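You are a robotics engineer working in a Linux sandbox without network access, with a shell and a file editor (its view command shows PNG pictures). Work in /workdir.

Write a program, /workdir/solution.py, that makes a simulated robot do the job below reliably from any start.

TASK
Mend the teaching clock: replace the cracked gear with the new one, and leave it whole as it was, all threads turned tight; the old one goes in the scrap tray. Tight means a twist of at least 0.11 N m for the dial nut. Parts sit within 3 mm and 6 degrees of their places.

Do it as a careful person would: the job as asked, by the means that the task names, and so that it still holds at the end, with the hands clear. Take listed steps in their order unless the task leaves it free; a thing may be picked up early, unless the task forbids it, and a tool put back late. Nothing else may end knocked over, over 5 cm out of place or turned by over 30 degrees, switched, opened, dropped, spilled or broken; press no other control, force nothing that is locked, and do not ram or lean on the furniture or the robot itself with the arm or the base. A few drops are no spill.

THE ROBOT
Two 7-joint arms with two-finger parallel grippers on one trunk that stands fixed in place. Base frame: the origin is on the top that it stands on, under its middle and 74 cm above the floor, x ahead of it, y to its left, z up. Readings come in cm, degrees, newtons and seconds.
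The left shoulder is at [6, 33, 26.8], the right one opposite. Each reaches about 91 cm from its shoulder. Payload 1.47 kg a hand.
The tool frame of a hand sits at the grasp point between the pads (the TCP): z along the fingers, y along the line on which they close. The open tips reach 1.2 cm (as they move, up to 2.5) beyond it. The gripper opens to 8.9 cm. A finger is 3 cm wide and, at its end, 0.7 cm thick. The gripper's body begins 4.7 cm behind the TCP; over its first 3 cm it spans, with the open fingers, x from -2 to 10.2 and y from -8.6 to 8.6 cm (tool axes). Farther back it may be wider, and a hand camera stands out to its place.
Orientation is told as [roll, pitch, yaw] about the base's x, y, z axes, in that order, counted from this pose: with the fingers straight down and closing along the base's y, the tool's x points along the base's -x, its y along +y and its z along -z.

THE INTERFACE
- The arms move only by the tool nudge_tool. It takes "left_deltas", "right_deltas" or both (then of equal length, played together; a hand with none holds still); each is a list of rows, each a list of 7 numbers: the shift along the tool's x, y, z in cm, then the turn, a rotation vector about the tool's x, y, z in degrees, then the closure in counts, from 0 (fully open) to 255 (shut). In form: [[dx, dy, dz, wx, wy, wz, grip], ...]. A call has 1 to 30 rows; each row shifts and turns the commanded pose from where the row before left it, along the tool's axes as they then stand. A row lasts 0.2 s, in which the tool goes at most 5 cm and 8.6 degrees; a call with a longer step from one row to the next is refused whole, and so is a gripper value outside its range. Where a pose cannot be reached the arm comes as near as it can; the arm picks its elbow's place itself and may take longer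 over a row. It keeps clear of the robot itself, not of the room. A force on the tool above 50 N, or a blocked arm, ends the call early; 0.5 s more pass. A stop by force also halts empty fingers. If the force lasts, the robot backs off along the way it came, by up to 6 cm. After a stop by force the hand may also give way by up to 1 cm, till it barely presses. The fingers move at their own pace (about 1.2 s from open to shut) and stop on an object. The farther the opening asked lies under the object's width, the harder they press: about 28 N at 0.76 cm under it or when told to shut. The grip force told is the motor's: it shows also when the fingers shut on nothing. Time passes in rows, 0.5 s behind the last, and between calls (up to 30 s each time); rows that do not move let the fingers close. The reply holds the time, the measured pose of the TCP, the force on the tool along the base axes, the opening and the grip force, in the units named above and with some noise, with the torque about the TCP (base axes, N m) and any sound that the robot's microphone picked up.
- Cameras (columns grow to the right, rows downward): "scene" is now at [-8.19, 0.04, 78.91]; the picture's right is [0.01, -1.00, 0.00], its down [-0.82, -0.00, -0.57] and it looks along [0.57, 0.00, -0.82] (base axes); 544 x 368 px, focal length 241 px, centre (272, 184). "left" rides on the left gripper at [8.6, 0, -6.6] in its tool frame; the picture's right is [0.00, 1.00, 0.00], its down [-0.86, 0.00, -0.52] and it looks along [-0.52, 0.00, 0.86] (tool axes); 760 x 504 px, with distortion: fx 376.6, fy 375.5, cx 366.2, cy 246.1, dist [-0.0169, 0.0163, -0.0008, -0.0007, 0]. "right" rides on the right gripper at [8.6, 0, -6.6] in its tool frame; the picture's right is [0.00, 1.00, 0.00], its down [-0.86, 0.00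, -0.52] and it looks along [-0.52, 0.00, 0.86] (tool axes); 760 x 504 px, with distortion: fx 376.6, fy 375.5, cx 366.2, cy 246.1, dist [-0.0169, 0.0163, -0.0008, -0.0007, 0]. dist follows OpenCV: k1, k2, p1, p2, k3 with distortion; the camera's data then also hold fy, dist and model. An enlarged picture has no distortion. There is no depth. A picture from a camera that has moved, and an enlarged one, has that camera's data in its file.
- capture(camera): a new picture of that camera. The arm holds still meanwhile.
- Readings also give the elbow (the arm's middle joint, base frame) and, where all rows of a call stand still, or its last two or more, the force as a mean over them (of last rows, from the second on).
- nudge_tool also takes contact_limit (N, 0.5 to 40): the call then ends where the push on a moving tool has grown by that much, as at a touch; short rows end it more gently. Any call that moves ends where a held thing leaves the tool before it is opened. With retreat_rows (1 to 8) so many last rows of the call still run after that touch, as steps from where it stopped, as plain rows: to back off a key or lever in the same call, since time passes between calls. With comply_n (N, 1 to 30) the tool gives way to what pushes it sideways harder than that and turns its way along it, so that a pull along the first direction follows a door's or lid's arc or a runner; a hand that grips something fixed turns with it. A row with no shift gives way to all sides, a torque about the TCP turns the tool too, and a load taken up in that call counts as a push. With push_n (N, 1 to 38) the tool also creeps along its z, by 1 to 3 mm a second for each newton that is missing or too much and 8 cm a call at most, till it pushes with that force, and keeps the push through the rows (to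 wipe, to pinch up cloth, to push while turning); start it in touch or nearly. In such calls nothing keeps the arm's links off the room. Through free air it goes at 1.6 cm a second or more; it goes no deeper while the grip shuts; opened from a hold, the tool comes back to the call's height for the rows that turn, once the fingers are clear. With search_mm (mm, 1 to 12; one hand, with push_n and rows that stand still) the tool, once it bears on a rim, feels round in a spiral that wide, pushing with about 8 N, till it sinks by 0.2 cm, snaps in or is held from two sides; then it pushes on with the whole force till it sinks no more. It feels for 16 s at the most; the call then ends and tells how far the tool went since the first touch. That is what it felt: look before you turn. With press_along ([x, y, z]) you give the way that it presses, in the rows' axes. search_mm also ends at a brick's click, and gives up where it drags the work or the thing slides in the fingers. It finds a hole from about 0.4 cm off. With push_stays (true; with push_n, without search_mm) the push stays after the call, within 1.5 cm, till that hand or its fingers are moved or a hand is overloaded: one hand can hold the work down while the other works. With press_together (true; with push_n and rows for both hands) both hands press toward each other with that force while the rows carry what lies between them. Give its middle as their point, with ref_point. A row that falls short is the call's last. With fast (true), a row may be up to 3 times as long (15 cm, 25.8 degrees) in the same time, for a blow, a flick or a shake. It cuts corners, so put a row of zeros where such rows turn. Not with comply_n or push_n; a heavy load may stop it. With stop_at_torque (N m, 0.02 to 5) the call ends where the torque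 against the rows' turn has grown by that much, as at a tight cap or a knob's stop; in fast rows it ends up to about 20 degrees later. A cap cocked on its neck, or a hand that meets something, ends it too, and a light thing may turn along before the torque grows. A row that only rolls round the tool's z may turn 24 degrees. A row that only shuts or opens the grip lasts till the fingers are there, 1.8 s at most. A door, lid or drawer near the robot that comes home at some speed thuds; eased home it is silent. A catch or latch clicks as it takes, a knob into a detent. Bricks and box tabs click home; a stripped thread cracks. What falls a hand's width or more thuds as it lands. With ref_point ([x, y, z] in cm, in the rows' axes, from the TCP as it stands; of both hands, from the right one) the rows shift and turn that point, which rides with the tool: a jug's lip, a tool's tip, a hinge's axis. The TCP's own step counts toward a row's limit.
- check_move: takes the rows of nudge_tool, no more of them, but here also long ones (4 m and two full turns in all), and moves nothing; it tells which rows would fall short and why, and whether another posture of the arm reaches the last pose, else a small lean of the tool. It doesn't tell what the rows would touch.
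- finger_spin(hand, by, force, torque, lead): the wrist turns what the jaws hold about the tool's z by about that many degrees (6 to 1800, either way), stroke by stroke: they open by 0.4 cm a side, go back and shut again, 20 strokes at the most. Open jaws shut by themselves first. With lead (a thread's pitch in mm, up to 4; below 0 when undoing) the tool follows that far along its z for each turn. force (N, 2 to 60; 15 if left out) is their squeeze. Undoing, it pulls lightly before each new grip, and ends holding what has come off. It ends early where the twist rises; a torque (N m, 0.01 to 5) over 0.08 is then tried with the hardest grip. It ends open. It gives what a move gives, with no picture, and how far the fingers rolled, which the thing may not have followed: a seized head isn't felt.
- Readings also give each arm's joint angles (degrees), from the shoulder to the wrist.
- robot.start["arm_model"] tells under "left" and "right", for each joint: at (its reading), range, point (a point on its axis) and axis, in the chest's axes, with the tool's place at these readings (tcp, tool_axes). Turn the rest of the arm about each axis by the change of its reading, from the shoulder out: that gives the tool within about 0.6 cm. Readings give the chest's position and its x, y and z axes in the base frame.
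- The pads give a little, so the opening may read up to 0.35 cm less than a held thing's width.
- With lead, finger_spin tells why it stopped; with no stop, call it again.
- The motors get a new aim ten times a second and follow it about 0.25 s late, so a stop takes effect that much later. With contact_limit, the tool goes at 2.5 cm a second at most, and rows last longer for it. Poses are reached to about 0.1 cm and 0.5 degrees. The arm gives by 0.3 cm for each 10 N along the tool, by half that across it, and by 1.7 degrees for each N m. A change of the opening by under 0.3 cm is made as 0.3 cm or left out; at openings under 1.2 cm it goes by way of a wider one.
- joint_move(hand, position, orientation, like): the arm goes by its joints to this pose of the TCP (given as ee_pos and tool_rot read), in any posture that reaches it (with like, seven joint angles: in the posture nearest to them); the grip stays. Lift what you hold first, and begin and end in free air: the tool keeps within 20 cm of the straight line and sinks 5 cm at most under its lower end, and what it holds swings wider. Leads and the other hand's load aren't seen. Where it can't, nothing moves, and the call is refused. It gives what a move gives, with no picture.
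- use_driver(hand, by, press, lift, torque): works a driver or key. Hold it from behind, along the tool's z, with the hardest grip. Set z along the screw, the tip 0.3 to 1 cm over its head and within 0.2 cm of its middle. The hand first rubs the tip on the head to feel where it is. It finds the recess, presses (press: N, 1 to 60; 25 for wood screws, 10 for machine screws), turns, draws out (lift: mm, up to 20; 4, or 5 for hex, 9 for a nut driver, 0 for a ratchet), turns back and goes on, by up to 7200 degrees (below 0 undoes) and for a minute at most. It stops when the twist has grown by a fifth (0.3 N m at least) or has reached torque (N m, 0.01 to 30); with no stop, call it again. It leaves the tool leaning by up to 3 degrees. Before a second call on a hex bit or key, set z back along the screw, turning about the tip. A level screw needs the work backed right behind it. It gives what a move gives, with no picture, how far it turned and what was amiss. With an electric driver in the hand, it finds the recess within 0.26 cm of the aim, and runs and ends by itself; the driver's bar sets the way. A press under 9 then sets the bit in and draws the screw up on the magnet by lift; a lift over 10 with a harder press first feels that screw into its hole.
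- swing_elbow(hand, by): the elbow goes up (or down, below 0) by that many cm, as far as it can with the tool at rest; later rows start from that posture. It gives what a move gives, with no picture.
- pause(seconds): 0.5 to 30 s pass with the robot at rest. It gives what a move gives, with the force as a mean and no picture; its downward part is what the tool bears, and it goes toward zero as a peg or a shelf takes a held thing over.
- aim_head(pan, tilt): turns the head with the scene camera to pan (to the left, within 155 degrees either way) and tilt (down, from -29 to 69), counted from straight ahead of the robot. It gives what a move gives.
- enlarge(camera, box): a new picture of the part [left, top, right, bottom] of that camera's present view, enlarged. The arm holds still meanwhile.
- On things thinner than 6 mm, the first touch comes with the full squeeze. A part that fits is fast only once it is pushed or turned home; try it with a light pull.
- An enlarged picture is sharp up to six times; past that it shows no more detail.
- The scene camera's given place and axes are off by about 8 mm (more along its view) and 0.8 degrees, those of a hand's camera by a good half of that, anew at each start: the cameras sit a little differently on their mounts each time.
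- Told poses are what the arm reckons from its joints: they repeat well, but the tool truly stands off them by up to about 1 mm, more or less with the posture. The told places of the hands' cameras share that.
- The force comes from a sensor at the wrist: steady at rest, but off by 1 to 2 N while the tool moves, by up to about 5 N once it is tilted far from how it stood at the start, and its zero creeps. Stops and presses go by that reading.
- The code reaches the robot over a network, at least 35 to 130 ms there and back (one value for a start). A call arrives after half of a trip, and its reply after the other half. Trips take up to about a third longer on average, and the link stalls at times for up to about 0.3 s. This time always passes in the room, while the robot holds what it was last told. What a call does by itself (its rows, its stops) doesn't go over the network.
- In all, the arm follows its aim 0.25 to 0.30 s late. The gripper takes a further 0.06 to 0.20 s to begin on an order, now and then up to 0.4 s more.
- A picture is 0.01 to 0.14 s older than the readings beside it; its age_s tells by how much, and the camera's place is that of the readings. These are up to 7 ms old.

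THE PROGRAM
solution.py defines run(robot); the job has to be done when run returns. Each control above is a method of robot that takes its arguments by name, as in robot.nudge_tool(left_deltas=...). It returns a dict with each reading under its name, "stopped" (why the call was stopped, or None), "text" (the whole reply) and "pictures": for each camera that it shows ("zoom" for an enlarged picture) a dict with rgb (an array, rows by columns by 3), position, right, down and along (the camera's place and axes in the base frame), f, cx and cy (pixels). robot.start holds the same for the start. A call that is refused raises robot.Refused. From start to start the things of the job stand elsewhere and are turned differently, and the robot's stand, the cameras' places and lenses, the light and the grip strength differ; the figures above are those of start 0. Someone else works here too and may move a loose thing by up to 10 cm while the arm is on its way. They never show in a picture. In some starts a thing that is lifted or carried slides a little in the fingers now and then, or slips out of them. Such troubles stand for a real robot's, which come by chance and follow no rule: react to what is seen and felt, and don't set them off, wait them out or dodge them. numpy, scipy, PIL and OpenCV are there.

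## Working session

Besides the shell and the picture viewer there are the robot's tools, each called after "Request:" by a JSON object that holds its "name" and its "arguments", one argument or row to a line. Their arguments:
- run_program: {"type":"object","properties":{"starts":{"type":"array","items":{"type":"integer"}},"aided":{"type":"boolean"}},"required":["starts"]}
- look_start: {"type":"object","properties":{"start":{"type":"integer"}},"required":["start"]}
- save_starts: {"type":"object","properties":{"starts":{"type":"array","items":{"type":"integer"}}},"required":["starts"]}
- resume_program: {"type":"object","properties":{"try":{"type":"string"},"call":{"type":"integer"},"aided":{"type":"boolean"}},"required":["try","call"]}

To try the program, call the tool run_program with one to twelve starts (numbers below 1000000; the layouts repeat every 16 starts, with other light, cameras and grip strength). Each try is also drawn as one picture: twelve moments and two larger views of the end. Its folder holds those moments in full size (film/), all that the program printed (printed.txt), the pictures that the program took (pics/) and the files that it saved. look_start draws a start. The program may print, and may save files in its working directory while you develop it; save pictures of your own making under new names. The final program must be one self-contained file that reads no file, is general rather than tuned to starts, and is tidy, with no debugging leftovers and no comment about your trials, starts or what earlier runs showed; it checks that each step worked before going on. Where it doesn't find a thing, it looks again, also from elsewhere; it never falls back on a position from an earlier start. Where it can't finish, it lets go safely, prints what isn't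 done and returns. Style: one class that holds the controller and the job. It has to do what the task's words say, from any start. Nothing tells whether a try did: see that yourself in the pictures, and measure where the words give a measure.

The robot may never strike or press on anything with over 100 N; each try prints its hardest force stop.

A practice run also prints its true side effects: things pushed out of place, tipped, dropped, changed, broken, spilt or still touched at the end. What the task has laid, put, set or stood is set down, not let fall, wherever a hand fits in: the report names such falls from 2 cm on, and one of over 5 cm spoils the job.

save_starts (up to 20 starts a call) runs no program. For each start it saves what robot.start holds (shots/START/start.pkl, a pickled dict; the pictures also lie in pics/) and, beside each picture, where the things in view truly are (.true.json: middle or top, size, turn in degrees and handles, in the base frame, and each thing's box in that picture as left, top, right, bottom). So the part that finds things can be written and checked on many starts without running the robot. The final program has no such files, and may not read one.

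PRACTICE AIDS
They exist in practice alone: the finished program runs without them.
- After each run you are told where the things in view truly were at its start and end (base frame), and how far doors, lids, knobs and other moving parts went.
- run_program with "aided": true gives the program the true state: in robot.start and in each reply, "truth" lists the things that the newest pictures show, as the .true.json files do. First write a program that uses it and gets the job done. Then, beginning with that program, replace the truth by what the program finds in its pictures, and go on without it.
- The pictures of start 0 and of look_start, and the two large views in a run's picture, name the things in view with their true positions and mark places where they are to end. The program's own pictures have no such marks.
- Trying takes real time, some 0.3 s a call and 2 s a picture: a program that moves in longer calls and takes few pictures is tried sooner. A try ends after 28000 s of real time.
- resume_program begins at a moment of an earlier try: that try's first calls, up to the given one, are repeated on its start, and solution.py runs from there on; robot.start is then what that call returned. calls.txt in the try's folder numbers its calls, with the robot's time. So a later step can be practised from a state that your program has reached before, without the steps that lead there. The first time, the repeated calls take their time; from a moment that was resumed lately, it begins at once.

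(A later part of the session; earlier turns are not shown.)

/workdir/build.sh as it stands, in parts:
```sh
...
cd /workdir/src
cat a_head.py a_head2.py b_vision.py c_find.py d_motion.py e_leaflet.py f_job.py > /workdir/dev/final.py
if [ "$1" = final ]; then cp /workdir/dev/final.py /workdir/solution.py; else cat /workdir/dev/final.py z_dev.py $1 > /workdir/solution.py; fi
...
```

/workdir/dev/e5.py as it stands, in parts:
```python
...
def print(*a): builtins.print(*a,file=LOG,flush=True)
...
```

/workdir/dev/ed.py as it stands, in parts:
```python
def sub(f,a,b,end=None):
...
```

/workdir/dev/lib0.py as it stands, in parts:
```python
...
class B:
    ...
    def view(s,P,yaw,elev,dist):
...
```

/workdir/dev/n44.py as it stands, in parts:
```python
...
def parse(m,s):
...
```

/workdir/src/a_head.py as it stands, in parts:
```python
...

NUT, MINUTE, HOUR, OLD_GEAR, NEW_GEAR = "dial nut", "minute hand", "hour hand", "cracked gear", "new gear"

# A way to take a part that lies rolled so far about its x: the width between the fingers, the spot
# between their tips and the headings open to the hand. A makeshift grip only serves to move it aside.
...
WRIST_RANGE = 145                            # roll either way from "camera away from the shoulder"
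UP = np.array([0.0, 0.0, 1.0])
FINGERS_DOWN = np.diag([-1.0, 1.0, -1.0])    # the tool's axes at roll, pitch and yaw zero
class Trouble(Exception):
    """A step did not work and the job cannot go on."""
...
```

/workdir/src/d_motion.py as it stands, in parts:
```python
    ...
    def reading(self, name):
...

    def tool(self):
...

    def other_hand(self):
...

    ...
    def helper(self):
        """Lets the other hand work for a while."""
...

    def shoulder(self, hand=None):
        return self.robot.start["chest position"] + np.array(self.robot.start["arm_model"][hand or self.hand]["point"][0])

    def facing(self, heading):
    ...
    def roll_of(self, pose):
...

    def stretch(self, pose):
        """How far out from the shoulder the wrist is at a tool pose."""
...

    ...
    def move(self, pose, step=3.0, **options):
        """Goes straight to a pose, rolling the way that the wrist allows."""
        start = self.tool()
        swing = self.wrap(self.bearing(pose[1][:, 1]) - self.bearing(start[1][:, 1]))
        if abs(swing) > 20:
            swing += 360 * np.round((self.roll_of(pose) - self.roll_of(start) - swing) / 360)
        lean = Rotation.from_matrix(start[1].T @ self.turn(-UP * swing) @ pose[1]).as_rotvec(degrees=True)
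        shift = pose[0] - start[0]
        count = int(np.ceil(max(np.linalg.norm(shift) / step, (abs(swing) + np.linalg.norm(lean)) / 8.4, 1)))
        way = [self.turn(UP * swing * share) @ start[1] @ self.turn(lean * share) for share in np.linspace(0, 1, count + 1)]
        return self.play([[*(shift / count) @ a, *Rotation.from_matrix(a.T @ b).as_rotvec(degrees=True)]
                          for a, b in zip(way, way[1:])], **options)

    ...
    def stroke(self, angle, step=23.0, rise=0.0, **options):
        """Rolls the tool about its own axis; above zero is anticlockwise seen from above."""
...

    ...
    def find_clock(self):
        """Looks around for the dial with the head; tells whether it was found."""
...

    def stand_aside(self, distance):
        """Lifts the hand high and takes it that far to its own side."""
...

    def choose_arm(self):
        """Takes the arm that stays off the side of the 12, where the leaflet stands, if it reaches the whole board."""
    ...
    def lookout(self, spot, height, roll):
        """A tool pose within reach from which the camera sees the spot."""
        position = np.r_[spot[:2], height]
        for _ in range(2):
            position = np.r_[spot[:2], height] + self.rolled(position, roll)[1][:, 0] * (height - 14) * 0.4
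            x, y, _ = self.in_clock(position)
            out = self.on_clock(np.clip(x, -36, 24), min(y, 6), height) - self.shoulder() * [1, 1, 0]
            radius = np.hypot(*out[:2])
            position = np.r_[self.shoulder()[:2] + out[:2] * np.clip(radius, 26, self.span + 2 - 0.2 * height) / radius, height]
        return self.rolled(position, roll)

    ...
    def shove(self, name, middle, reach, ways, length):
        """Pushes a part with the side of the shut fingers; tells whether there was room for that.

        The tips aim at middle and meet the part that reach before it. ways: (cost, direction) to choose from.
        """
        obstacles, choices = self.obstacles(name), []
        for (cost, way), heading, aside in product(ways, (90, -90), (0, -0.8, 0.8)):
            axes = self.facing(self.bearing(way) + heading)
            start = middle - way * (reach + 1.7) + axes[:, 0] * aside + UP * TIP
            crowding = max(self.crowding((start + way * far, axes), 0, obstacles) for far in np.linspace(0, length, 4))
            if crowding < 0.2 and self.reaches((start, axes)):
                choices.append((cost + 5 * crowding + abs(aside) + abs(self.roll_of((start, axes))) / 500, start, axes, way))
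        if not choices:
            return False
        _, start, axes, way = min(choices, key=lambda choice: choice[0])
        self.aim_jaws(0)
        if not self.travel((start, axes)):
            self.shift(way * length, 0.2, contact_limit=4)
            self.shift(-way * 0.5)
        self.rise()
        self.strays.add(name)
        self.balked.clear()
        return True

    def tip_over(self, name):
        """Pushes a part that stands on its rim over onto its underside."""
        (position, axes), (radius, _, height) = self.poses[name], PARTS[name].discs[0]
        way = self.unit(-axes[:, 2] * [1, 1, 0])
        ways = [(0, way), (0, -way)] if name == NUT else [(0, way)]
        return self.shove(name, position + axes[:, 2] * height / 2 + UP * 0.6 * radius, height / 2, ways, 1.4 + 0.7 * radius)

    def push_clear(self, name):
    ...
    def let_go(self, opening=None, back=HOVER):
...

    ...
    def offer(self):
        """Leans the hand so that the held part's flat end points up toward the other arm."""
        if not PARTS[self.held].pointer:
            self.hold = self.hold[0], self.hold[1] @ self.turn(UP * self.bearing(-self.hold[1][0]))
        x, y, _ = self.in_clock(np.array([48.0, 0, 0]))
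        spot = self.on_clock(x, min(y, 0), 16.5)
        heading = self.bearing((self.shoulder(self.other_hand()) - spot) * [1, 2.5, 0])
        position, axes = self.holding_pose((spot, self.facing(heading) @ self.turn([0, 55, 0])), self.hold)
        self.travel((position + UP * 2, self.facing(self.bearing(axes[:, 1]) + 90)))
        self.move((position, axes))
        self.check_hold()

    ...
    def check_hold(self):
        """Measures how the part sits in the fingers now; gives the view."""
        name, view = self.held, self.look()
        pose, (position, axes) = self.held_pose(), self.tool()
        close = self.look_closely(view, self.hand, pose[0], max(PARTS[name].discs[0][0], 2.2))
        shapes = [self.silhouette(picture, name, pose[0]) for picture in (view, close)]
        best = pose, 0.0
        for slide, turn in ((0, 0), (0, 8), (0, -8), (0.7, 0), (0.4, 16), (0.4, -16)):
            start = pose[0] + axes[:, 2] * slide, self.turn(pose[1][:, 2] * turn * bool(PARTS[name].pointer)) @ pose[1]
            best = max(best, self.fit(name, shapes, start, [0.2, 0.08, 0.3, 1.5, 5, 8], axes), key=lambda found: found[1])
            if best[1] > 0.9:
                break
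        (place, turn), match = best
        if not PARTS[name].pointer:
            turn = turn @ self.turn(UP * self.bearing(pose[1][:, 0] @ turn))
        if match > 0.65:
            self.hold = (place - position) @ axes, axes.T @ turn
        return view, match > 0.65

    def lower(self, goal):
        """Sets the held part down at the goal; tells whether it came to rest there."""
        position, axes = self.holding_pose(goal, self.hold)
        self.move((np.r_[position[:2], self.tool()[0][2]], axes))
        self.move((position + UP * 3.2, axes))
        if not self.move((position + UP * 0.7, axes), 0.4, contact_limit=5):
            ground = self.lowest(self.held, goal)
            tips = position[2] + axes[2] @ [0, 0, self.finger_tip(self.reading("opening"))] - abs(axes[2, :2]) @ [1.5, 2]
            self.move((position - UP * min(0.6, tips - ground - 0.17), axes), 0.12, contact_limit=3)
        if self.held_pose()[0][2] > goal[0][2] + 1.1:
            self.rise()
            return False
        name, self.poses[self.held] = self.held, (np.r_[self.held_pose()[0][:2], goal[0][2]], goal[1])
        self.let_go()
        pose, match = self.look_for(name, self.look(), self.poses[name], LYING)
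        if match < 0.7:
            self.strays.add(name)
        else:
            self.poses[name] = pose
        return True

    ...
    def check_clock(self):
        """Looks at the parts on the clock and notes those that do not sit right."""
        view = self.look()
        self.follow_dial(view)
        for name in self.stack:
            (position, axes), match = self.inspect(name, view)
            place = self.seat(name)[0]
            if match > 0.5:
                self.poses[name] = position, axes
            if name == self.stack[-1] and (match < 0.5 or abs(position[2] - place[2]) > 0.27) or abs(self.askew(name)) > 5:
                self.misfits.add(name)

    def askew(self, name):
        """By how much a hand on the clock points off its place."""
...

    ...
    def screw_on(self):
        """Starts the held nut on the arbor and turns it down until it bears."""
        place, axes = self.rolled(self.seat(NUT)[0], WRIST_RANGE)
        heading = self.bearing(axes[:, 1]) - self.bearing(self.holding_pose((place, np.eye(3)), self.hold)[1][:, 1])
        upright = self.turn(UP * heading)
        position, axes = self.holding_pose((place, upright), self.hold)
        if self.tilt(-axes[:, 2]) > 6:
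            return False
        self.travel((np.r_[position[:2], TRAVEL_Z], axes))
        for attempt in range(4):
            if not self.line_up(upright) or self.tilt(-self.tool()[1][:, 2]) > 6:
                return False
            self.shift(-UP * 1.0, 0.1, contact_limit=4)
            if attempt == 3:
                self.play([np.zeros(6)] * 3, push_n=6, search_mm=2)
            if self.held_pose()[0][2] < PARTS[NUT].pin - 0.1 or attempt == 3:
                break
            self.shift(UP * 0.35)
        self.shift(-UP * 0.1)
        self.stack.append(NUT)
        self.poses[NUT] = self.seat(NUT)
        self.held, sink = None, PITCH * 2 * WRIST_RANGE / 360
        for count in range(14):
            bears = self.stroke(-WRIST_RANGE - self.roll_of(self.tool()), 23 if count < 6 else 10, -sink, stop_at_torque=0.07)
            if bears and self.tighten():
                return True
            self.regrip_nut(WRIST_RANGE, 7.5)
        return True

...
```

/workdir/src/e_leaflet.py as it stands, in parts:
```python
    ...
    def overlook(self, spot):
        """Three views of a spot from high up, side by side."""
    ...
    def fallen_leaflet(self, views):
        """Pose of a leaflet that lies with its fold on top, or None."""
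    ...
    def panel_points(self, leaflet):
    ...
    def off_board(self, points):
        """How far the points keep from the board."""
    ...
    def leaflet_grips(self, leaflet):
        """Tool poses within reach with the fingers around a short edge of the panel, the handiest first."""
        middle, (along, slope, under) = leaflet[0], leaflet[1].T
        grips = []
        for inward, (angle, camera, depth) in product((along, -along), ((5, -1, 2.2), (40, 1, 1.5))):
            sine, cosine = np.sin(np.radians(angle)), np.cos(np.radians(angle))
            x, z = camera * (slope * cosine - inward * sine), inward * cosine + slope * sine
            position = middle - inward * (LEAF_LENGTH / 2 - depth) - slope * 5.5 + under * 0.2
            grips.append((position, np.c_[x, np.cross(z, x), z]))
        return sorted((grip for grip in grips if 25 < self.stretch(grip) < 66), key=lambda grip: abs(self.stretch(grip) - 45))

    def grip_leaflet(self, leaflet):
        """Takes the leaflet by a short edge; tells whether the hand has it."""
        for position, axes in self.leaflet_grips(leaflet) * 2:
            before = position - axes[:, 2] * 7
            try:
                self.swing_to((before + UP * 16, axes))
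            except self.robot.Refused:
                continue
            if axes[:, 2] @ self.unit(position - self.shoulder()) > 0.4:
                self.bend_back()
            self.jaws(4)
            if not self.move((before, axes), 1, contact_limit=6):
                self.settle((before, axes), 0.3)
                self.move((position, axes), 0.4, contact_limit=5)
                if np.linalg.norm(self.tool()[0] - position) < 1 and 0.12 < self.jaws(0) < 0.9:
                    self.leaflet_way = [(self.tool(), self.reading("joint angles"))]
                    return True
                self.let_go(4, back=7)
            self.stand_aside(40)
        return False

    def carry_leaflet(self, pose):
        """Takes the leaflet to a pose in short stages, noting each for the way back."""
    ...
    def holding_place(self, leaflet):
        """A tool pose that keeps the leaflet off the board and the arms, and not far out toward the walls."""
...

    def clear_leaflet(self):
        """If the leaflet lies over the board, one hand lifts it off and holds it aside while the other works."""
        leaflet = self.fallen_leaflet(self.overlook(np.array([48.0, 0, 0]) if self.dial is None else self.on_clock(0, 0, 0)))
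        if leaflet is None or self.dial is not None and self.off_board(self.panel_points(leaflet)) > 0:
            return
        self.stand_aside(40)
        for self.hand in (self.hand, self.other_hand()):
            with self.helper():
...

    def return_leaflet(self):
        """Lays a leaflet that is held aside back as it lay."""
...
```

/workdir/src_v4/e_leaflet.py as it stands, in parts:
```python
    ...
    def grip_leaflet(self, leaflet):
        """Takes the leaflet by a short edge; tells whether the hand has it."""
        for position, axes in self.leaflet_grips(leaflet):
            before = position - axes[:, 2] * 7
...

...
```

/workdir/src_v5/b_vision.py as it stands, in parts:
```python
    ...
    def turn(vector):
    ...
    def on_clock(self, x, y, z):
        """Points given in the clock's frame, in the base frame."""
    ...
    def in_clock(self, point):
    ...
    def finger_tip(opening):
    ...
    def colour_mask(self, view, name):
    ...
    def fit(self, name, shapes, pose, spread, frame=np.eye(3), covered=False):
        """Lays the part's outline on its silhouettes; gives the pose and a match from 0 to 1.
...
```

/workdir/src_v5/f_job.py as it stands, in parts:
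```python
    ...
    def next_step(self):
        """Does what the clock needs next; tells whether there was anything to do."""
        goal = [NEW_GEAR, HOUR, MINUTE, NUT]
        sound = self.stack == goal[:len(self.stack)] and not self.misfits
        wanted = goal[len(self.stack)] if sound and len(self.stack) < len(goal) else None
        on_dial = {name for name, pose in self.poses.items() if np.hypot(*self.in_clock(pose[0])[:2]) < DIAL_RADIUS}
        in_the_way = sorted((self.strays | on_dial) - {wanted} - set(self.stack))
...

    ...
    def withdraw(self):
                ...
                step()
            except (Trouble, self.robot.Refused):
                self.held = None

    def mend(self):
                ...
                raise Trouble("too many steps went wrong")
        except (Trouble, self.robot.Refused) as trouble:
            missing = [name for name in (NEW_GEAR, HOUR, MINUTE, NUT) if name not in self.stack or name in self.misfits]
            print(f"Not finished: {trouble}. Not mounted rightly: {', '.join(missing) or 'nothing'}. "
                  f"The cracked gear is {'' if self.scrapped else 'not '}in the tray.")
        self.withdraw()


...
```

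View /workdir/runs/034_start73/film.png

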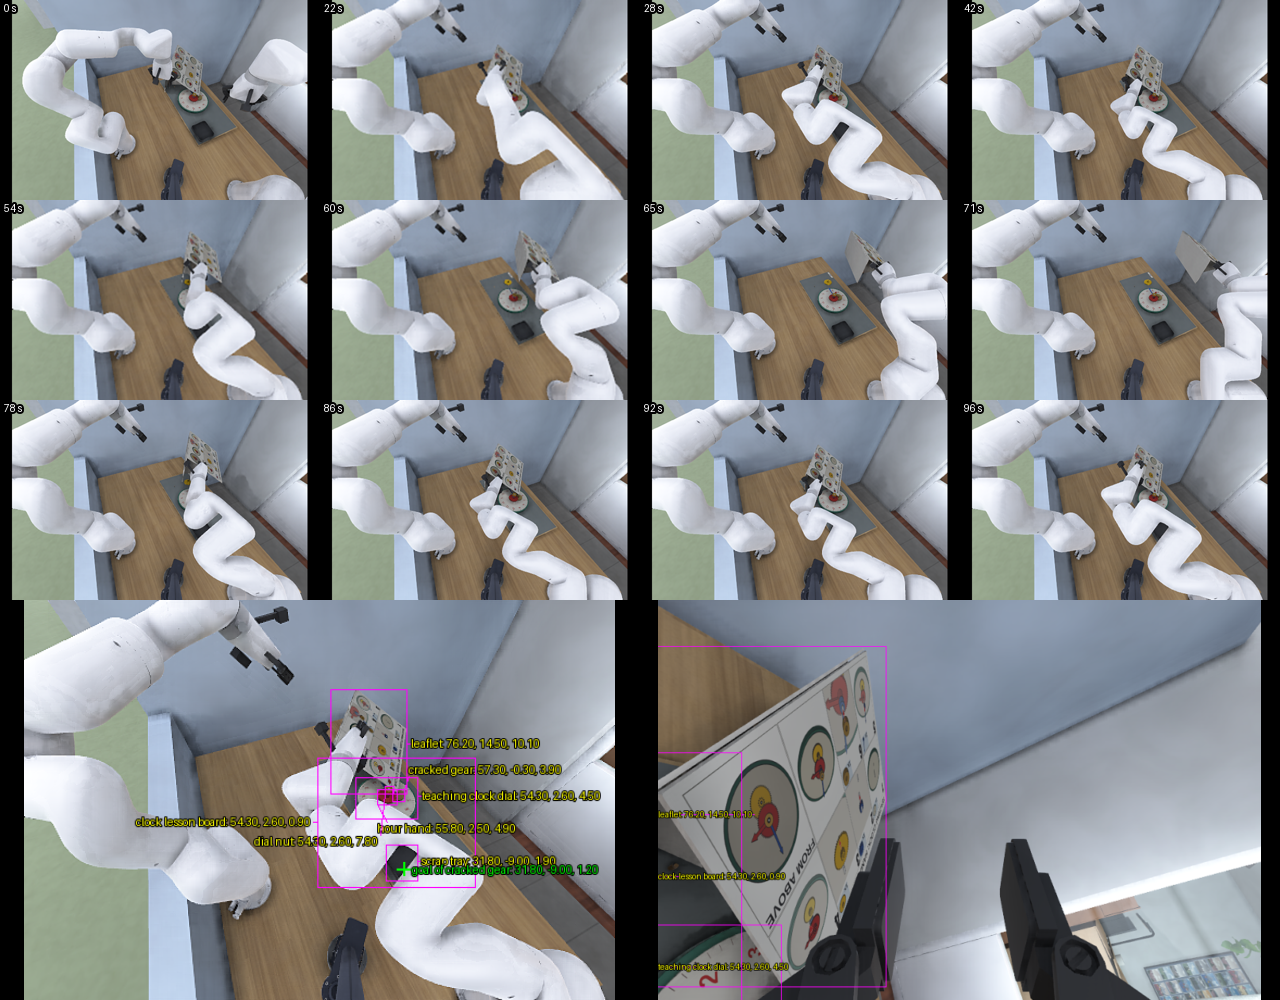

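```bash
cd /workdir; cat src/b_vision.py
```

```text
    # ------------------------------------------------------------------ geometry

    @staticmethod
    def turn(vector):
        return Rotation.from_rotvec(vector, degrees=True).as_matrix()

    @staticmethod
    def wrap(angle):
        return (angle + 180) % 360 - 180

    @staticmethod
    def bearing(vector):
        return np.degrees(np.arctan2(vector[1], vector[0]))

    @staticmethod
    def tilt(axis):
        return np.degrees(np.arccos(np.clip(axis[2], -1, 1)))

    @staticmethod
    def unit(vector):
        return vector / (np.linalg.norm(vector, axis=-1, keepdims=True) + 1e-9)

    def on_clock(self, x, y, z):
        """Points given in the clock's frame, in the base frame."""
        points = np.stack(np.broadcast_arrays(x, y, z), -1).astype(float)
        return points @ self.turn(UP * self.dial[2]).T + [*self.dial[:2], 0]

    def in_clock(self, point):
        return (point - [*self.dial[:2], 0]) @ self.turn(UP * self.dial[2])

    def seat(self, name):
        part = PARTS[name]
        return self.on_clock(*part.seat), self.turn(UP * (self.dial[2] + part.turn))

    # ------------------------------------------------------------------ cameras

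    def view_of(self, picture, on_hand):
        axes = Rotation.from_matrix(np.array([picture[k] for k in ("right", "down", "along")]).T).as_matrix()
        view = SimpleNamespace(
            rgb=picture["rgb"].astype(np.float32), origin=np.array(picture["position"]), axes=axes,
            focal=np.array([picture["f"], picture.get("fy", picture["f"])]),
            centre=np.array([picture["cx"], picture["cy"]]), dist=picture.get("dist"), on_hand=on_hand,
            tool=self.tool(), opening=self.reading("opening"))
        view.hidden = self.finger_mask(view) if on_hand else np.zeros(view.rgb.shape[:2], bool)
        return view

    def camera(self, view, mount=None):
        """Place and axes of the camera, with the error of its mount taken out."""
        if not view.on_hand:
            return view.origin, view.axes
        mount = self.mount if mount is None else mount
        return view.origin + view.axes @ mount[:3], view.axes @ self.turn(mount[3:])

    @staticmethod
    def distort(view, xy):
        if view.dist is None:
            return xy
        k1, k2, p1, p2, k3 = view.dist
        x, y = xy[..., 0], xy[..., 1]
        r2 = x * x + y * y
        gain = 1 + r2 * (k1 + r2 * (k2 + r2 * k3))
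        return np.stack([x * gain + 2 * p1 * x * y + p2 * (r2 + 2 * x * x),
                         y * gain + p1 * (r2 + 2 * y * y) + 2 * p2 * x * y], -1)

    def project(self, view, points):
        origin, axes = self.camera(view)
        local = (points - origin) @ axes
        xy = np.clip(local[..., :2] / np.maximum(local[..., 2:], 1e-3), -2, 2)
        return self.distort(view, xy) * view.focal + view.centre

    def rays(self, view, pixels, mount=None):
        origin, axes = self.camera(view, mount)
        xy = (pixels - view.centre) / view.focal
        xy = 2 * xy - self.distort(view, xy)
        return origin, np.concatenate([xy, np.ones_like(xy[..., :1])], -1) @ axes.T

    def on_plane(self, view, pixels, z, mount=None):
        origin, rays = self.rays(view, pixels, mount)
        return origin + rays * (z - origin[2]) / np.minimum(rays[..., 2:], -1e-3)

    def sample(self, view, points):
        """Colours at a grid of points, and which of the points the view shows."""
        pixels = self.project(view, points).astype(np.float32)
        shown = cv2.remap((~view.hidden).astype(np.uint8), pixels, None, cv2.INTER_NEAREST)
        return cv2.remap(view.rgb, pixels, None, cv2.INTER_LINEAR), shown > 0

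    @staticmethod
    def finger_tip(opening):
        return np.interp(opening, [3.3, 5.4, 8.9], [TIP, 2.28, 1.28])

    def finger_mask(self, view):
        position, axes = view.tool
        inner = view.opening / 2 - 0.05
        tip = self.finger_tip(view.opening)
        # Pad, its carrier and the linkage, each as cross sections (half width in x, y from, y to, z).
        pieces = [[(1.5, inner, inner + 0.85, tip), (1.55, inner, inner + 1.1, tip - 4.2)],
                  [(1.0, inner + 0.5, inner + 1.45, tip - 1.75), (1.3, inner + 0.5, inner + 1.9, tip - 4.2)],
                  [(1.4, inner + 0.3, inner + 2.3, tip - 4.1), (2.0, inner * 0.4, 6.5, -4.7)]]
        mask = np.zeros(view.rgb.shape[:2], np.uint8)
        for side in (-1, 1):
            for piece in pieces:
                corners = np.array([(x, side * y, z) for half, *ys, z in piece for x in (-half, half) for y in ys])
                pixels = self.project(view, position + corners @ axes.T)
                cv2.fillConvexPoly(mask, cv2.convexHull(pixels.round().astype(np.int32)), 1)
        return mask > 0

    def hsv(self, view):
        if not hasattr(view, "hsv"):
            gain = (self.white.mean() / self.white).astype(np.float32)
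            smooth = cv2.GaussianBlur(view.rgb, (0, 0), 0.7) * gain + 4
            view.hsv = cv2.cvtColor(smooth / 255, cv2.COLOR_RGB2HSV)
        return view.hsv

    # ------------------------------------------------------------------ seeing the dial

    @staticmethod
    def ring(dial, radius, angle, z):
        angle = np.radians(angle + dial[2])
        return np.stack(np.broadcast_arrays(dial[0] + radius * np.cos(angle), dial[1] + radius * np.sin(angle), z), -1)

    @staticmethod
    def greenness(colours):
        return (colours[..., 1] - colours[..., 0]) / (colours.sum(-1) + 30)

    def spot_dial(self, view):
        """Rough middle of the green ring, or None."""
        x, y = np.meshgrid(np.arange(0, 110, 0.4), np.arange(-80, 80, 0.4))
        colours, shown = self.sample(view, np.stack([x, y, np.full_like(x, FACE_Z)], -1))
        green = np.clip(self.greenness(colours), -0.05, 0.12) * shown
        radius = np.hypot(*np.mgrid[-30:31, -30:31]) * 0.4
        rim, face = abs(radius - 11.3) < 0.5, abs(radius - 9.8) < 0.5
        score = cv2.filter2D(green, -1, rim / rim.sum() - face / face.sum(), borderType=cv2.BORDER_CONSTANT)
        best = np.unravel_index(score.argmax(), score.shape)
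        return np.array([x[best], y[best], 0.0]) if score[best] > 0.025 else None

    def rim_pixels(self, view, dial, z, span):
        """Pixels at which the white face meets the green ring."""
        radii, angles = np.linspace(-span, span, 41) + FACE_RADIUS, np.arange(3, 360, 6.0)
        colours, shown = self.sample(view, self.ring(dial, radii, angles[:, None], z))
        points = []
        for angle, red, green, seen in zip(angles, colours[..., 0], self.greenness(colours), shown):
            drop = np.where(green[6:] - green[:-6] > 0.03, red[:-6] - red[6:], 0)
            first = max(drop.argmax() - 3, 0)
            edge = red[first:first + 13]
            if drop.max() > 15 and edge[0] > 1.6 * edge[-1] and seen[first:first + 13].all():
                half = (edge[0] + edge[-1]) / 2
                i = np.argmax(edge < half)
                at = first + i - (half - edge[i]) / (edge[i - 1] - edge[i])
                points.append(self.ring(dial, radii[0] + at * span / 20, angle, z))
        return self.project(view, np.reshape(points, (-1, 3)))

    def tick_pixels(self, view, dial, z):
        """Pixels of the minute marks that are in plain sight, and their angles on the dial."""
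        angles, across = np.arange(0, 360, 6.0), np.linspace(-2.4, 2.4, 33)
        strips = [self.sample(view, self.ring(dial, r, angles[:, None] + across, z)) for r in (10.0, 10.1, 10.2)]
        colours = np.mean([strip[0] for strip in strips], 0)
        light = colours.mean(-1)
        paper = np.linspace(light[:, :4].mean(1), light[:, -4:].mean(1), len(across)).T + 1
        ink = 1 - light / paper
        weight = np.clip(ink - 0.4 * ink.max(1, keepdims=True), 0, None)
        offset = weight @ across / (weight.sum(1) + 1e-9)
        plain = (strips[1][1].all(1) & (ink.max(1) > 0.08) & (ink.min(1) > -0.15) & (paper.min(1) > 50)
                 & (abs(paper[:, 0] / paper[:, -1] - 1) < 0.1)
                 & ((np.ptp(colours, axis=-1) / (colours.max(-1) + 1)).max(1) < 0.35))
        return self.project(view, self.ring(dial, 10.1, angles + offset, z)[plain]), angles[plain]

    def numerals_turn(self, view, dial, z):
        """By how much the red numerals stand turned against the given dial."""
        drawing = np.zeros((600, 600), np.float32)
        for hour in range(1, 13):
            (width, height), _ = cv2.getTextSize(str(hour), cv2.FONT_HERSHEY_SIMPLEX, 1.4, 4)
            x, y = 300 + 212 * np.sin(hour * np.pi / 6), 300 - 212 * np.cos(hour * np.pi / 6)
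            cv2.putText(drawing, str(hour), (int(x - width / 2) + 2, int(y + height / 2) - 1),
                        cv2.FONT_HERSHEY_SIMPLEX, 1.4, 1.0, 4)
        radii, angles = np.linspace(7.3, 9.6, 20)[:, None], np.arange(0, 360, 0.5)
        spots = (300 + self.ring((0, 0, 0), radii, angles, 0)[..., :2] * [25, -25]).astype(np.float32)
        wanted = cv2.remap(cv2.GaussianBlur(drawing, (0, 0), 2.5), spots, None, cv2.INTER_LINEAR)
        colours, shown = self.sample(view, self.ring(dial, radii, angles, z))
        red = -self.greenness(colours)
        red = np.clip(red - np.median(red[shown]), 0, 0.15) * shown
        wanted -= cv2.blur(wanted, (15, 9))
        match = np.fft.irfft(np.fft.rfft(red) * np.fft.rfft(wanted).conj()).sum(0)
        return angles[match.argmax()]

    def dial_errors(self, view, marks, dial, z, mount=None):
        rim, ticks, angles = marks
        radial = np.linalg.norm(self.on_plane(view, rim, z - 0.03, mount)[:, :2] - dial[:2], axis=1) - FACE_RADIUS
        spots, angles = self.on_plane(view, ticks, z, mount)[:, :2] - dial[:2], np.radians(angles + dial[2])
        return np.r_[radial, spots[:, 1] * np.cos(angles) - spots[:, 0] * np.sin(angles)]

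    def measure_dial(self, view, dial, known_turn=True):
        """The dial's (x, y, turn) and height as this view shows them, and the marks used; or None."""
        state = np.r_[dial, FACE_Z]
        for span in (1.6, 0.7, 0.45):
            marks = self.rim_pixels(view, state, state[3], span), np.zeros((0, 2)), np.zeros(0)
            if len(marks[0]) < 15:
                return None
            if span < 0.5:
                if not known_turn:
                    state[2] = self.wrap(state[2] + self.numerals_turn(view, state, state[3]))
                marks = marks[0], *self.tick_pixels(view, state, state[3])
            start = state
            result = least_squares(lambda s: np.r_[self.dial_errors(view, marks, s, s[3]), 0.01 * (s - start)],
                                   start, loss="soft_l1", f_scale=0.03)
            state = result.x
        return (state[:3], state[3], marks) if np.median(abs(result.fun)) < 0.1 else None

    def calibrate(self, views):
        """Fits the hand camera's mount and the dial's pose to views from several sides."""
        seen = []
        for view in views:
            rough = self.spot_dial(view)
            found = self.measure_dial(view, rough, known_turn=False) if rough is not None else None
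            if found:
                seen.append((view, *found))
        agreeing = max(([other for other in seen if abs(self.wrap(other[1][2] - one[1][2])) < 4] for one in seen),
                       key=len, default=[])
        if len(agreeing) < 3:
            return False
        # Unknowns: the mount, the dial, and a small shift for each view, since the arm's readings are a little off.
        spread = np.r_[0.5, 0.5, 0.7, 0.5, 0.5, 0.5, 99, 99, 99, np.full(3 * len(agreeing), 0.04)]
        start = np.r_[np.zeros(6), agreeing[0][1], np.zeros(3 * len(agreeing))]

        def errors(s):
            gaps = [self.dial_errors(view, marks, s[6:9] + [*shift[:2], 0], FACE_Z + shift[2], s[:6])
                    for (view, _, _, marks), shift in zip(agreeing, s[9:].reshape(-1, 3))]
            return np.r_[0.5 * np.arcsinh(np.concatenate(gaps) / 0.025), (s - start) / spread]

        result = least_squares(errors, start)
        if np.median(abs(result.fun)) > 0.6:
            return False
        self.mount, self.dial = result.x[:6], result.x[6:9]
        colours, shown = self.sample(agreeing[0][0], self.ring(self.dial, np.array([[9.6]]), np.arange(360), FACE_Z))
        self.white = np.median(colours[shown], 0)
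        for view in views:
            view.hidden = self.finger_mask(view)
        return True

    # ------------------------------------------------------------------ seeing the parts

    def colour_mask(self, view, name):
        part, hsv = PARTS[name], self.hsv(view)
        low, high = part.hue
        mask = ((hsv[..., 0] - low) % 360 < high - low) & (hsv[..., 1] > part.saturation)
        if name == NUT and self.held != NUT and NUT not in self.stack:      # its wall mirrors the grey board
            mask |= (abs(hsv[..., 0] - 46) < 7) & (hsv[..., 1] > 0.27) & (hsv[..., 2] < 0.5 * self.white.mean() / 255)
        return mask & ~view.hidden

    @staticmethod
    @cache
    def solids(name):
        """The corners of the convex pieces that make up a part."""
        part, angles = PARTS[name], np.linspace(0, 2 * np.pi, 40, endpoint=False)
        prisms = [(1.002 * radius * np.c_[np.cos(angles), np.sin(angles)], *ends) for radius, *ends in part.discs]
        if part.pointer:
            half, neck, barb, tip, *ends = part.pointer
            prisms.append(([(0, -half), (0, half), (neck + 0.5, -half), (neck + 0.5, half)], *ends))
            prisms.append(([(neck, -barb), (neck, barb), (tip, 0)], *ends))
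        return [np.array([(x, y, z) for x, y in outline for z in ends]) for outline, *ends in prisms]

    def lowest(self, name, pose):
        return (pose[0] + np.concatenate(self.solids(name)) @ pose[1].T)[:, 2].min()

    def outline_gap(self, name, pose, origin, rays):
        """How far each ray passes outside the part (below zero: through it)."""
        ahead = self.unit(pose[0] - origin)
        right = self.unit(np.cross(ahead, np.eye(3)[abs(ahead).argmin()]))
        plane = np.c_[right, np.cross(ahead, right)]
        spots, gaps = rays @ plane / np.maximum(rays @ ahead, 1e-3)[:, None], []
        for corners in self.solids(name):
            corners = pose[0] + corners @ pose[1].T - origin
            depth = np.maximum(corners @ ahead, 1e-3)
            flat = corners @ plane / depth[:, None]
            hull = flat[cv2.convexHull(flat.astype(np.float32), returnPoints=False)[:, 0]]
            normals = self.unit((np.roll(hull, -1, 0) - hull)[:, ::-1] * [1e3, -1e3])
            gaps.append((spots @ normals.T - (hull * normals).sum(1)).max(1) * depth.mean())
        return np.min(gaps, 0)

    @staticmethod
    def sharpen(view, mask, edge):
        """Moves edge pixels to where the colour is halfway between inside and outside."""
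        soft = cv2.GaussianBlur(mask.astype(np.float32), (0, 0), 2)
        columns, rows = edge.astype(int).T
        normal = np.c_[cv2.Sobel(soft, -1, 1, 0)[rows, columns], cv2.Sobel(soft, -1, 0, 1)[rows, columns]]
        normal /= np.linalg.norm(normal, axis=1, keepdims=True) + 1e-9
        for _ in range(2):
            line = edge[:, None] + normal[:, None] * np.linspace(-2.5, 2.5, 11)[:, None]
            colours = cv2.remap(view.rgb, line.astype(np.float32), None, cv2.INTER_LINEAR, borderMode=cv2.BORDER_REPLICATE)
            change = colours[:, -1] - colours[:, 0]
            share = np.einsum("nkc,nc->nk", colours - colours[:, :1], change) / ((change ** 2).sum(1)[:, None] + 1e-6)
            edge = edge + normal * 5.5 * (0.5 - np.clip(share, 0, 1).mean(1, keepdims=True))
        return edge

    def silhouette(self, view, name, position):
        """Rays along the edge of the part's colour, and a grid of rays with what they meet."""
        radius = PARTS[name].discs[0][0]
        scale = view.focal[0] / np.linalg.norm(position - view.origin)
        mask = self.colour_mask(view, name).astype(np.uint8)
        if radius > 3:
            teeth = 2 * int(np.ceil(0.3 * scale)) + 1
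            mask = cv2.morphologyEx(mask, cv2.MORPH_CLOSE, cv2.getStructuringElement(cv2.MORPH_ELLIPSE, (teeth, teeth)))
        margin = 2 * int(np.ceil(0.06 * scale)) + 3
        unsure = cv2.dilate(view.hidden.astype(np.uint8), np.ones((margin, margin))) > 0
        rows, columns = np.nonzero((mask[:, 1:] != mask[:, :-1]) & ~unsure[:, 1:])
        edge = np.c_[columns + 0.5, rows]
        rows, columns = np.nonzero((mask[1:] != mask[:-1]) & ~unsure[1:])
        edge = np.r_[edge, np.c_[columns, rows + 0.5]][:30000]
        if radius < 3 and len(edge):
            edge = self.sharpen(view, mask, edge)
        step = max(1, int(0.12 * scale))
        rows, columns = np.mgrid[:mask.shape[0]:step, :mask.shape[1]:step].reshape(2, -1)
        pixels = np.c_[columns, rows]
        near = np.linalg.norm(pixels - self.project(view, position), axis=1) < 14 * scale
        keep = near & ~unsure[rows, columns]
        hsv = self.hsv(view)[rows[keep], columns[keep]]
        own = mask[rows[keep], columns[keep]] > 0
        origin, edge = self.rays(view, edge)
        return SimpleNamespace(origin=origin, edge=edge, grid=self.rays(view, pixels[keep])[1], own=own,
                               other=~own & (hsv[:, 1] > 0.4) & (hsv[:, 2] > 0.15), cell=(step / scale) ** 2)

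    def fit(self, name, shapes, pose, spread, frame=np.eye(3), covered=False):
        """Lays the part's outline on its silhouettes; gives the pose and a match from 0 to 1.

        spread: how far the pose may be off (three shifts, three turns, along the axes of frame).
        covered: other parts may lie over it.
        """
        def posed(s):
            return pose[0] + frame @ s[:3], self.turn(frame @ s[3:]) @ pose[1]

        spread, state = np.array(spread, float), np.zeros(6)
        for band, soft in ((0.9, 0.25), (0.45, 0.08), (0.2, 0.03)):
            edges = []
            for shape in shapes:
                near = shape.edge[abs(self.outline_gap(name, posed(state), shape.origin, shape.edge)) < band]
                edges.append((shape.origin, near[::len(near) // 250 + 1]))
            count = sum(len(rays) for _, rays in edges)
            if count < 25:
                return pose, 0.0

            def errors(s):
                at = posed(s * spread)
                gap = np.concatenate([self.outline_gap(name, at, *edge) for edge in edges]) / soft
                return np.r_[np.sign(gap) * np.sqrt(np.log1p(gap ** 2) * 60 * len(shapes) / count), s]

            state = least_squares(errors, state / spread, max_nfev=12, ftol=1e-3).x * spread
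        both = either = area = 0
        for shape in shapes:
            gap = self.outline_gap(name, posed(state), shape.origin, shape.grid)
            inside = (gap < 0) & ~(shape.other & covered)
            both += (inside & shape.own).sum()
            either += (inside | shape.own & (gap < 0.5)).sum()
            area += inside.sum() * shape.cell / len(shapes)
        return posed(state), both / either if area > 0.6 * PARTS[name].discs[0][0] ** 2 else 0.0
```

```bash
cd /workdir; cat src/c_find.py; awk 'length>120{print FILENAME":"FNR": "length}' src/[a-f]*.py; python - <<'E'
import ast,re
src=open('/workdir/dev/final.py').read()
t=ast.parse(src)
names=[n.name for n in ast.walk(t) if isinstance(n,ast.FunctionDef)]
for n in names:
    if len(re.findall(r'\b'+n+r'\b',src))<2: print('unused',n)
for n in t.body:
    if isinstance(n,ast.Assign):
        for x in ast.walk(n.targets[0]):
            if isinstance(x,ast.Name) and len(re.findall(r'\b'+x.id+r'\b',src))<2: print('unused const',x.id)
    if isinstance(n,(ast.Import,ast.ImportFrom)):
        for a in n.names:
            x=a.asname or a.name
            if len(re.findall(r'\b'+x+r'\b',src))<2: print('unused import',x)
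for f in ast.walk(t):
    if isinstance(f,ast.FunctionDef):
        st={x.id for x in ast.walk(f) if isinstance(x,ast.Name) and isinstance(x.ctx,ast.Store)}|{a.arg for a in f.args.args}
        ld={x.id for x in ast.walk(f) if isinstance(x,ast.Name) and isinstance(x.ctx,ast.Load)}
        u=st-ld-{'_','self'}
        if u: print(f.name,u)
E
```

```text
    def blobs(self, view, name):
        """Patches of the part's colour and size: the pixels of their thickest and their farthest point."""
        part, mask = PARTS[name], self.colour_mask(view, name).astype(np.uint8)
        mask = cv2.morphologyEx(mask, cv2.MORPH_OPEN, np.ones((3, 3)))
        count, labels, stats, _ = cv2.connectedComponentsWithStats(mask)
        found = []
        for label in np.nonzero(stats[:, cv2.CC_STAT_AREA] > 40)[0]:
            if label == 0:
                continue
            patch = (labels == label).astype(np.uint8)
            shade = np.median(self.hsv(view)[patch > 0, 1])
            outline = max(cv2.findContours(patch, cv2.RETR_EXTERNAL, cv2.CHAIN_APPROX_NONE)[0], key=len)
            depth = cv2.distanceTransform(cv2.fillPoly(patch, [outline], 1), cv2.DIST_L2, 5)
            middle = np.argwhere(depth > 0.92 * depth.max()).mean(0)[::-1]
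            track = np.array([self.on_plane(view, middle, z) for z in np.arange(FACE_Z - 1, 9.5, 0.5)])
            from_arbor = np.linalg.norm(track[:, :2] - self.dial[:2], axis=1)
            spot = track[from_arbor.argmin() if from_arbor.min() < 2.5 else 0]
            size = depth.max() * np.linalg.norm(spot - view.origin) / view.focal[0] / part.discs[0][0]
            x, y, _ = self.in_clock(spot)
            if 0.4 < size < 1.7 and part.shade[0] < shade < part.shade[1] and abs(x) < 48 and -28 < y < 21:
                far = outline[np.linalg.norm(outline[:, 0] - middle, axis=1).argmax(), 0]
                found.append(SimpleNamespace(middle=middle, far=far.astype(float), track=track, spot=spot,
                                             misfit=abs(np.log(size))))
        return sorted(found, key=lambda blob: blob.misfit)

    def pointed(self, name, view, pose):
        """The pose turned so that the pointer lies where the view shows it, if it does."""
        (position, axes), (_, neck, _, tip, _, top) = pose, PARTS[name].pointer
        radii, turns = np.linspace(0.7 * neck + 1, tip - 0.5, 12)[:, None], np.arange(-180, 180, 1.0)
        reach = self.ring((0, 0, 0), radii, turns + self.bearing(axes[:, 0]), 0)
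        pixels = self.project(view, position + reach + UP * (axes[2, 2] * top + axes[2, 0] * radii[..., None]))
        own = cv2.remap(self.colour_mask(view, name).astype(np.float32), pixels.astype(np.float32), None, cv2.INTER_LINEAR)
        cover = gaussian_filter1d(own.mean(0), 2, mode="wrap")
        return (position, self.turn(UP * turns[cover.argmax()]) @ axes) if cover.max() > 0.65 else pose

    def look_for(self, name, view, pose, spread, covered=False):
        """Fits a part that ought to lie near the given pose."""
        shapes, best = [self.silhouette(view, name, pose[0])], (pose, 0.0)
        if PARTS[name].pointer and abs(pose[1][2, 0]) < 0.35:
            pose = self.pointed(name, view, pose)
        for turn in (0, -7, 7, -16, 16) if PARTS[name].pointer else (0,):
            result = self.fit(name, shapes, (pose[0], self.turn(UP * turn) @ pose[1]), spread, covered=covered)
            best = max(best, result, key=lambda found: found[1])
            if best[1] > 0.87:
                break
        return best

    def crossing(self, views, pixels):
        """The point nearest to the rays through one pixel of each view."""
        left, right = np.zeros((3, 3)), np.zeros(3)
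        for view, pixel in zip(views, pixels):
            origin, ray = self.rays(view, pixel)
            across = np.eye(3) - np.outer(ray, ray) / (ray @ ray)
            left, right = left + across, right + across @ origin
        return np.linalg.lstsq(left, right, rcond=None)[0]

    def any_pose(self, name, sightings):
        """Pose of a part that lies in whatever way, from (view, enlarged view, blob) seen from several sides."""
        part, (views, close_views, blobs) = PARTS[name], zip(*sightings)
        middle = self.crossing(views, [blob.middle for blob in blobs])
        shapes = [self.silhouette(view, name, middle) for view in close_views]
        if part.pointer:
            tips = [self.crossing(views, [blob.far for blob in blobs])]
            tips += [self.on_plane(view, blob.far, middle[2]) for view, blob in zip(views, blobs)]
            lines = []
            for line in self.unit(tips - middle):
                if all(line @ other < 0.97 for other in lines):
                    lines.append(line)
        else:
            lines = [self.turn(UP * angle)[:, 0] for angle in (0, 60, 120)]
        results = []
        for number, line in enumerate(lines):
            level = self.turn(UP * self.bearing(line)) @ self.turn([0, -np.degrees(np.arcsin(line[2])), 0])
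            for roll in (0, 180, 35, -35, 145, -145, 90, -90):
                if number == 0 or part.pointer or roll % 180:
                    axes = level @ self.turn([roll, 0, 0])
                    start = middle - axes[:, 2] * part.discs[0][2] / 2, axes
                    results.append(self.fit(name, shapes, start, [1, 1, 1, 25, 25, 25], covered=True))

        def merit(result):
            pose, match = result
            gaps = np.concatenate([self.outline_gap(name, pose, shape.origin, shape.edge) for shape in shapes])
            sunk = max(self.floor(pose[0]) - 0.2 - self.lowest(name, pose), 0)
            return match + np.exp(-abs(gaps) / 0.06).mean() - 0.3 * sunk + 0.1 * (abs(pose[1][2, 2]) > 0.99)

        (position, axes), match = max(results, key=merit)
        if name == NUT and axes[2, 2] < 0:
            position, axes = position + axes[:, 2] * part.discs[0][2], axes @ self.turn([180, 0, 0])
        if not part.pointer:
            axes = axes @ self.turn(UP * (self.bearing(axes[2]) - 90))
        ground = min((0, BOARD_Z, TRAY_Z, FACE_Z), key=lambda height: abs(position[2] - 0.1 - height))
        if axes[2, 2] > 0.99 and abs(position[2] - 0.1 - ground) < 0.2:
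            position, axes = np.r_[position[:2], ground], self.turn(UP * self.bearing(axes[:, 0]))
        return (position, axes), match

    def floor(self, point):
        """Height of the table, the board or the dial under a point."""
        local = abs(self.in_clock(point)[:2])
        return FACE_Z if np.hypot(*local) < DIAL_RADIUS - 3.5 else BOARD_Z * (local < BOARD_HALF - 3).all()

    @staticmethod
    def board_grid(step, half):
        return np.meshgrid(*[np.arange(-reach, reach + step / 2, step) for reach in half])

    def find_tray(self, views):
        """Middle of the black tray, or None."""
        x, y = self.board_grid(0.25, BOARD_HALF + 12)
        points, votes, count = self.on_clock(x, y, 1.9), np.zeros(x.shape), np.zeros(x.shape)
        for view in views:
            colours, shown = self.sample(view, points)
            votes += np.where((colours / self.white).max(-1) < 0.33, 1, -1) * shown
            count += shown
        dark = votes / np.maximum(count, 1)
        size = abs(np.mgrid[-30:31, -30:31]).max(0) * 0.25
        inside, around = (size < TRAY_HALF) & (size > 3.3), size > TRAY_HALF + 0.3
        score = cv2.filter2D(dark, -1, inside / inside.sum() - around / around.sum(), borderType=cv2.BORDER_CONSTANT)
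        score[(abs(x) > BOARD_HALF[0] + 6) | (abs(y) > BOARD_HALF[1] + 5)] = 0
        best = np.unravel_index(score.argmax(), score.shape)
        return self.on_clock(x[best], y[best], TRAY_Z) if score[best] > 0.7 else None

    def map_board(self, views):
        """Notes how much bare board there is around each of its points."""
        x, y = self.board_grid(0.2, BOARD_HALF)
        points, votes = self.on_clock(x, y, BOARD_Z), np.zeros(x.shape)
        for view in views:
            colours, shown = self.sample(view, points)
            colours = colours / self.white
            tint = (colours[..., 0] - colours[..., 2]) / (colours.max(-1) + 0.02)
            bare = (tint > -0.35) & (tint < 0.06) & (colours.max(-1) > 0.3) & (colours.max(-1) < 0.8)
            votes += np.where(bare, 1, -0.9) * shown
        bare = np.pad((votes > 0) & (np.hypot(x, y) > DIAL_RADIUS), 1).astype(np.uint8)
        self.bare = points, 0.2 * cv2.distanceTransform(bare, cv2.DIST_L2, 5)[1:-1, 1:-1]

src/b_vision.py:288: 123
src/c_find.py:32: 123
src/d_motion.py:29: 122
src/d_motion.py:72: 124
src/d_motion.py:233: 128
src/d_motion.py:406: 125
src/d_motion.py:424: 125
src/d_motion.py:567: 122
src/d_motion.py:584: 121
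src/d_motion.py:678: 123
src/d_motion.py:801: 126
src/e_leaflet.py:85: 126
src/e_leaflet.py:143: 125
unused run
unused __init__
blobs {'count'}
```

```bash
cd /workdir/src; PYTHONPATH=../dev python - <<'E'
from ed import sub
sub('b_vision.py','''            colours = cv2.remap(view.rgb, line.astype(np.float32), None, cv2.INTER_LINEAR, borderMode=cv2.BORDER_REPLICATE)
''','''            colours = cv2.remap(view.rgb, line.astype(np.float32), None, cv2.INTER_LINEAR,
                                borderMode=cv2.BORDER_REPLICATE)
''')
sub('b_vision.py','''            teeth = 2 * int(np.ceil(0.3 * scale)) + 1
            mask = cv2.morphologyEx(mask, cv2.MORPH_CLOSE, cv2.getStructuringElement(cv2.MORPH_ELLIPSE, (teeth, teeth)))
''','''            teeth = cv2.getStructuringElement(cv2.MORPH_ELLIPSE, (2 * int(np.ceil(0.3 * scale)) + 1,) * 2)
            mask = cv2.morphologyEx(mask, cv2.MORPH_CLOSE, teeth)
''')
sub('c_find.py','''        count, labels, stats, _ = cv2.connectedComponentsWithStats(mask)
        found = []
        for label in np.nonzero(stats[:, cv2.CC_STAT_AREA] > 40)[0]:
            if label == 0:
                continue
''','''        _, labels, stats, _ = cv2.connectedComponentsWithStats(mask)
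        found = []
        for label in 1 + np.nonzero(stats[1:, cv2.CC_STAT_AREA] > 40)[0]:
''')
sub('c_find.py','''        own = cv2.remap(self.colour_mask(view, name).astype(np.float32), pixels.astype(np.float32), None, cv2.INTER_LINEAR)
''','''        mask = self.colour_mask(view, name).astype(np.float32)
        own = cv2.remap(mask, pixels.astype(np.float32), None, cv2.INTER_LINEAR)
''')
sub('d_motion.py','''        return self.robot.start["chest position"] + np.array(self.robot.start["arm_model"][hand or self.hand]["point"][0])
''','''        start = self.robot.start
        return start["chest position"] + np.array(start["arm_model"][hand or self.hand]["point"][0])
''')
sub('d_motion.py','''        way = [self.turn(UP * swing * share) @ start[1] @ self.turn(lean * share) for share in np.linspace(0, 1, count + 1)]
''','''        way = [self.turn(UP * swing * share) @ start[1] @ self.turn(lean * share)
               for share in np.linspace(0, 1, count + 1)]
''')
sub('d_motion.py','''            position = np.r_[self.shoulder()[:2] + out[:2] * np.clip(radius, 26, self.span + 2 - 0.2 * height) / radius, height]
''','''            reach = np.clip(radius, 26, self.span + 2 - 0.2 * height)
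            position = np.r_[self.shoulder()[:2] + out[:2] * reach / radius, height]
''')
sub('d_motion.py','''                choices.append((cost + 5 * crowding + abs(aside) + abs(self.roll_of((start, axes))) / 500, start, axes, way))
''','''                effort = 5 * crowding + abs(aside) + abs(self.roll_of((start, axes))) / 500
                choices.append((cost + effort, start, axes, way))
''')
sub('d_motion.py','''        return self.shove(name, position + axes[:, 2] * height / 2 + UP * 0.6 * radius, height / 2, ways, 1.4 + 0.7 * radius)
''','''        middle = position + axes[:, 2] * height / 2 + UP * 0.6 * radius
        return self.shove(name, middle, height / 2, ways, 1.4 + 0.7 * radius)
''')
sub('d_motion.py','''            best = max(best, self.fit(name, shapes, start, [0.2, 0.08, 0.3, 1.5, 5, 8], axes), key=lambda found: found[1])
''','''            result = self.fit(name, shapes, start, [0.2, 0.08, 0.3, 1.5, 5, 8], axes)
            best = max(best, result, key=lambda found: found[1])
''')
sub('d_motion.py','''            tips = position[2] + axes[2] @ [0, 0, self.finger_tip(self.reading("opening"))] - abs(axes[2, :2]) @ [1.5, 2]
''','''            tips = position[2] + axes[2, 2] * self.finger_tip(self.reading("opening")) - abs(axes[2, :2]) @ [1.5, 2]
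''')
sub('d_motion.py','''            if name == self.stack[-1] and (match < 0.5 or abs(position[2] - place[2]) > 0.27) or abs(self.askew(name)) > 5:
''','''            unseated = name == self.stack[-1] and (match < 0.5 or abs(position[2] - place[2]) > 0.27)
            if unseated or abs(self.askew(name)) > 5:
''')
sub('d_motion.py','''            bears = self.stroke(-WRIST_RANGE - self.roll_of(self.tool()), 23 if count < 6 else 10, -sink, stop_at_torque=0.07)
''','''            angle = -WRIST_RANGE - self.roll_of(self.tool())
            bears = self.stroke(angle, 23 if count < 6 else 10, -sink, stop_at_torque=0.07)
''')
sub('e_leaflet.py','''        return sorted((grip for grip in grips if 25 < self.stretch(grip) < 66), key=lambda grip: abs(self.stretch(grip) - 45))
''','''        within_reach = [grip for grip in grips if 25 < self.stretch(grip) < 66]
        return sorted(within_reach, key=lambda grip: abs(self.stretch(grip) - 45))
''')
sub('e_leaflet.py','self.leaflet_grips(leaflet) * 2:','self.leaflet_grips(leaflet):')
s=open('e_leaflet.py').read()
a=s.index('    def clear_leaflet'); b=s.index('    def return_leaflet')
s=s[:a]+'''    def lift_leaflet(self, leaflet):
        """Lifts the gripped leaflet off the board and holds it aside; the hand backs off if it slips."""
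        position, axes = self.tool()
        try:
            self.carry_leaflet((position + UP * 13, axes))
            if self.dial is None:
                self.carry_leaflet((position + UP * 30, axes))
                if not self.find_clock():
                    raise Trouble("the clock's dial is not under the leaflet")
            self.carry_leaflet(self.holding_place(leaflet))
        except Slipped:
            self.leaflet_way = []
            self.let_go(4, back=7)
            self.stand_aside(40)

    def clear_leaflet(self):
        """If the leaflet lies over the board, one hand lifts it off and holds it aside while the other works."""
        for _ in range(3):
            views = self.overlook(AHEAD if self.dial is None else self.on_clock(0, 0, 0))
            leaflet = self.fallen_leaflet(views)
            if leaflet is None or self.dial is not None and self.off_board(self.panel_points(leaflet)) > 0:
                return
            self.stand_aside(40)
            for self.hand in (self.hand, self.other_hand()):
                with self.helper():
                    if self.grip_leaflet(leaflet):
                        self.lift_leaflet(leaflet)
                        break
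            if self.leaflet_way:
                return self.choose_arm()
        raise Trouble("the leaflet lies over the clock and cannot be lifted off")

'''+s[b:]
open('e_leaflet.py','w').write(s)
sub('d_motion.py','self.in_clock(np.array([48.0, 0, 0]))','self.in_clock(AHEAD)')
sub('a_head.py','''UP = np.array''','''AHEAD = np.array([48.0, 0.0, 0.0])           # a spot on the table that both hands reach with ease
UP = np.array''')
sub('f_job.py','''            except (Trouble, self.robot.Refused):
                self.held = None
''','''            except (Trouble, self.robot.Refused) as trouble:
                print(f"While clearing up: {trouble}.")
                self.held = None
        if self.leaflet_way:
            print("The leaflet is not back in its place.")
''')
sub('f_job.py','''            missing = [name for name in (NEW_GEAR, HOUR, MINUTE, NUT) if name not in self.stack or name in self.misfits]
''','''            missing = [name for name in MENDED if name not in self.stack or name in self.misfits]
''')
sub('f_job.py','''        goal = [NEW_GEAR, HOUR, MINUTE, NUT]
        sound = self.stack == goal[:len(self.stack)] and not self.misfits
        wanted = goal[len(self.stack)] if sound and len(self.stack) < len(goal) else None
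''','''        sound = self.stack == MENDED[:len(self.stack)] and not self.misfits
        wanted = MENDED[len(self.stack)] if sound and self.stack != MENDED else None
''')
sub('a_head.py','''"cracked gear", "new gear"
''','''"cracked gear", "new gear"
MENDED = [NEW_GEAR, HOUR, MINUTE, NUT]       # what sits on the mended clock, from below
''')
E
awk 'length>120{print FILENAME":"FNR": "length}' [a-f]*.py; cd ..; ./build.sh; diff -r src_v5 src | grep -c '^[<>]'
```

```text
1736 /workdir/dev/final.py
130
```

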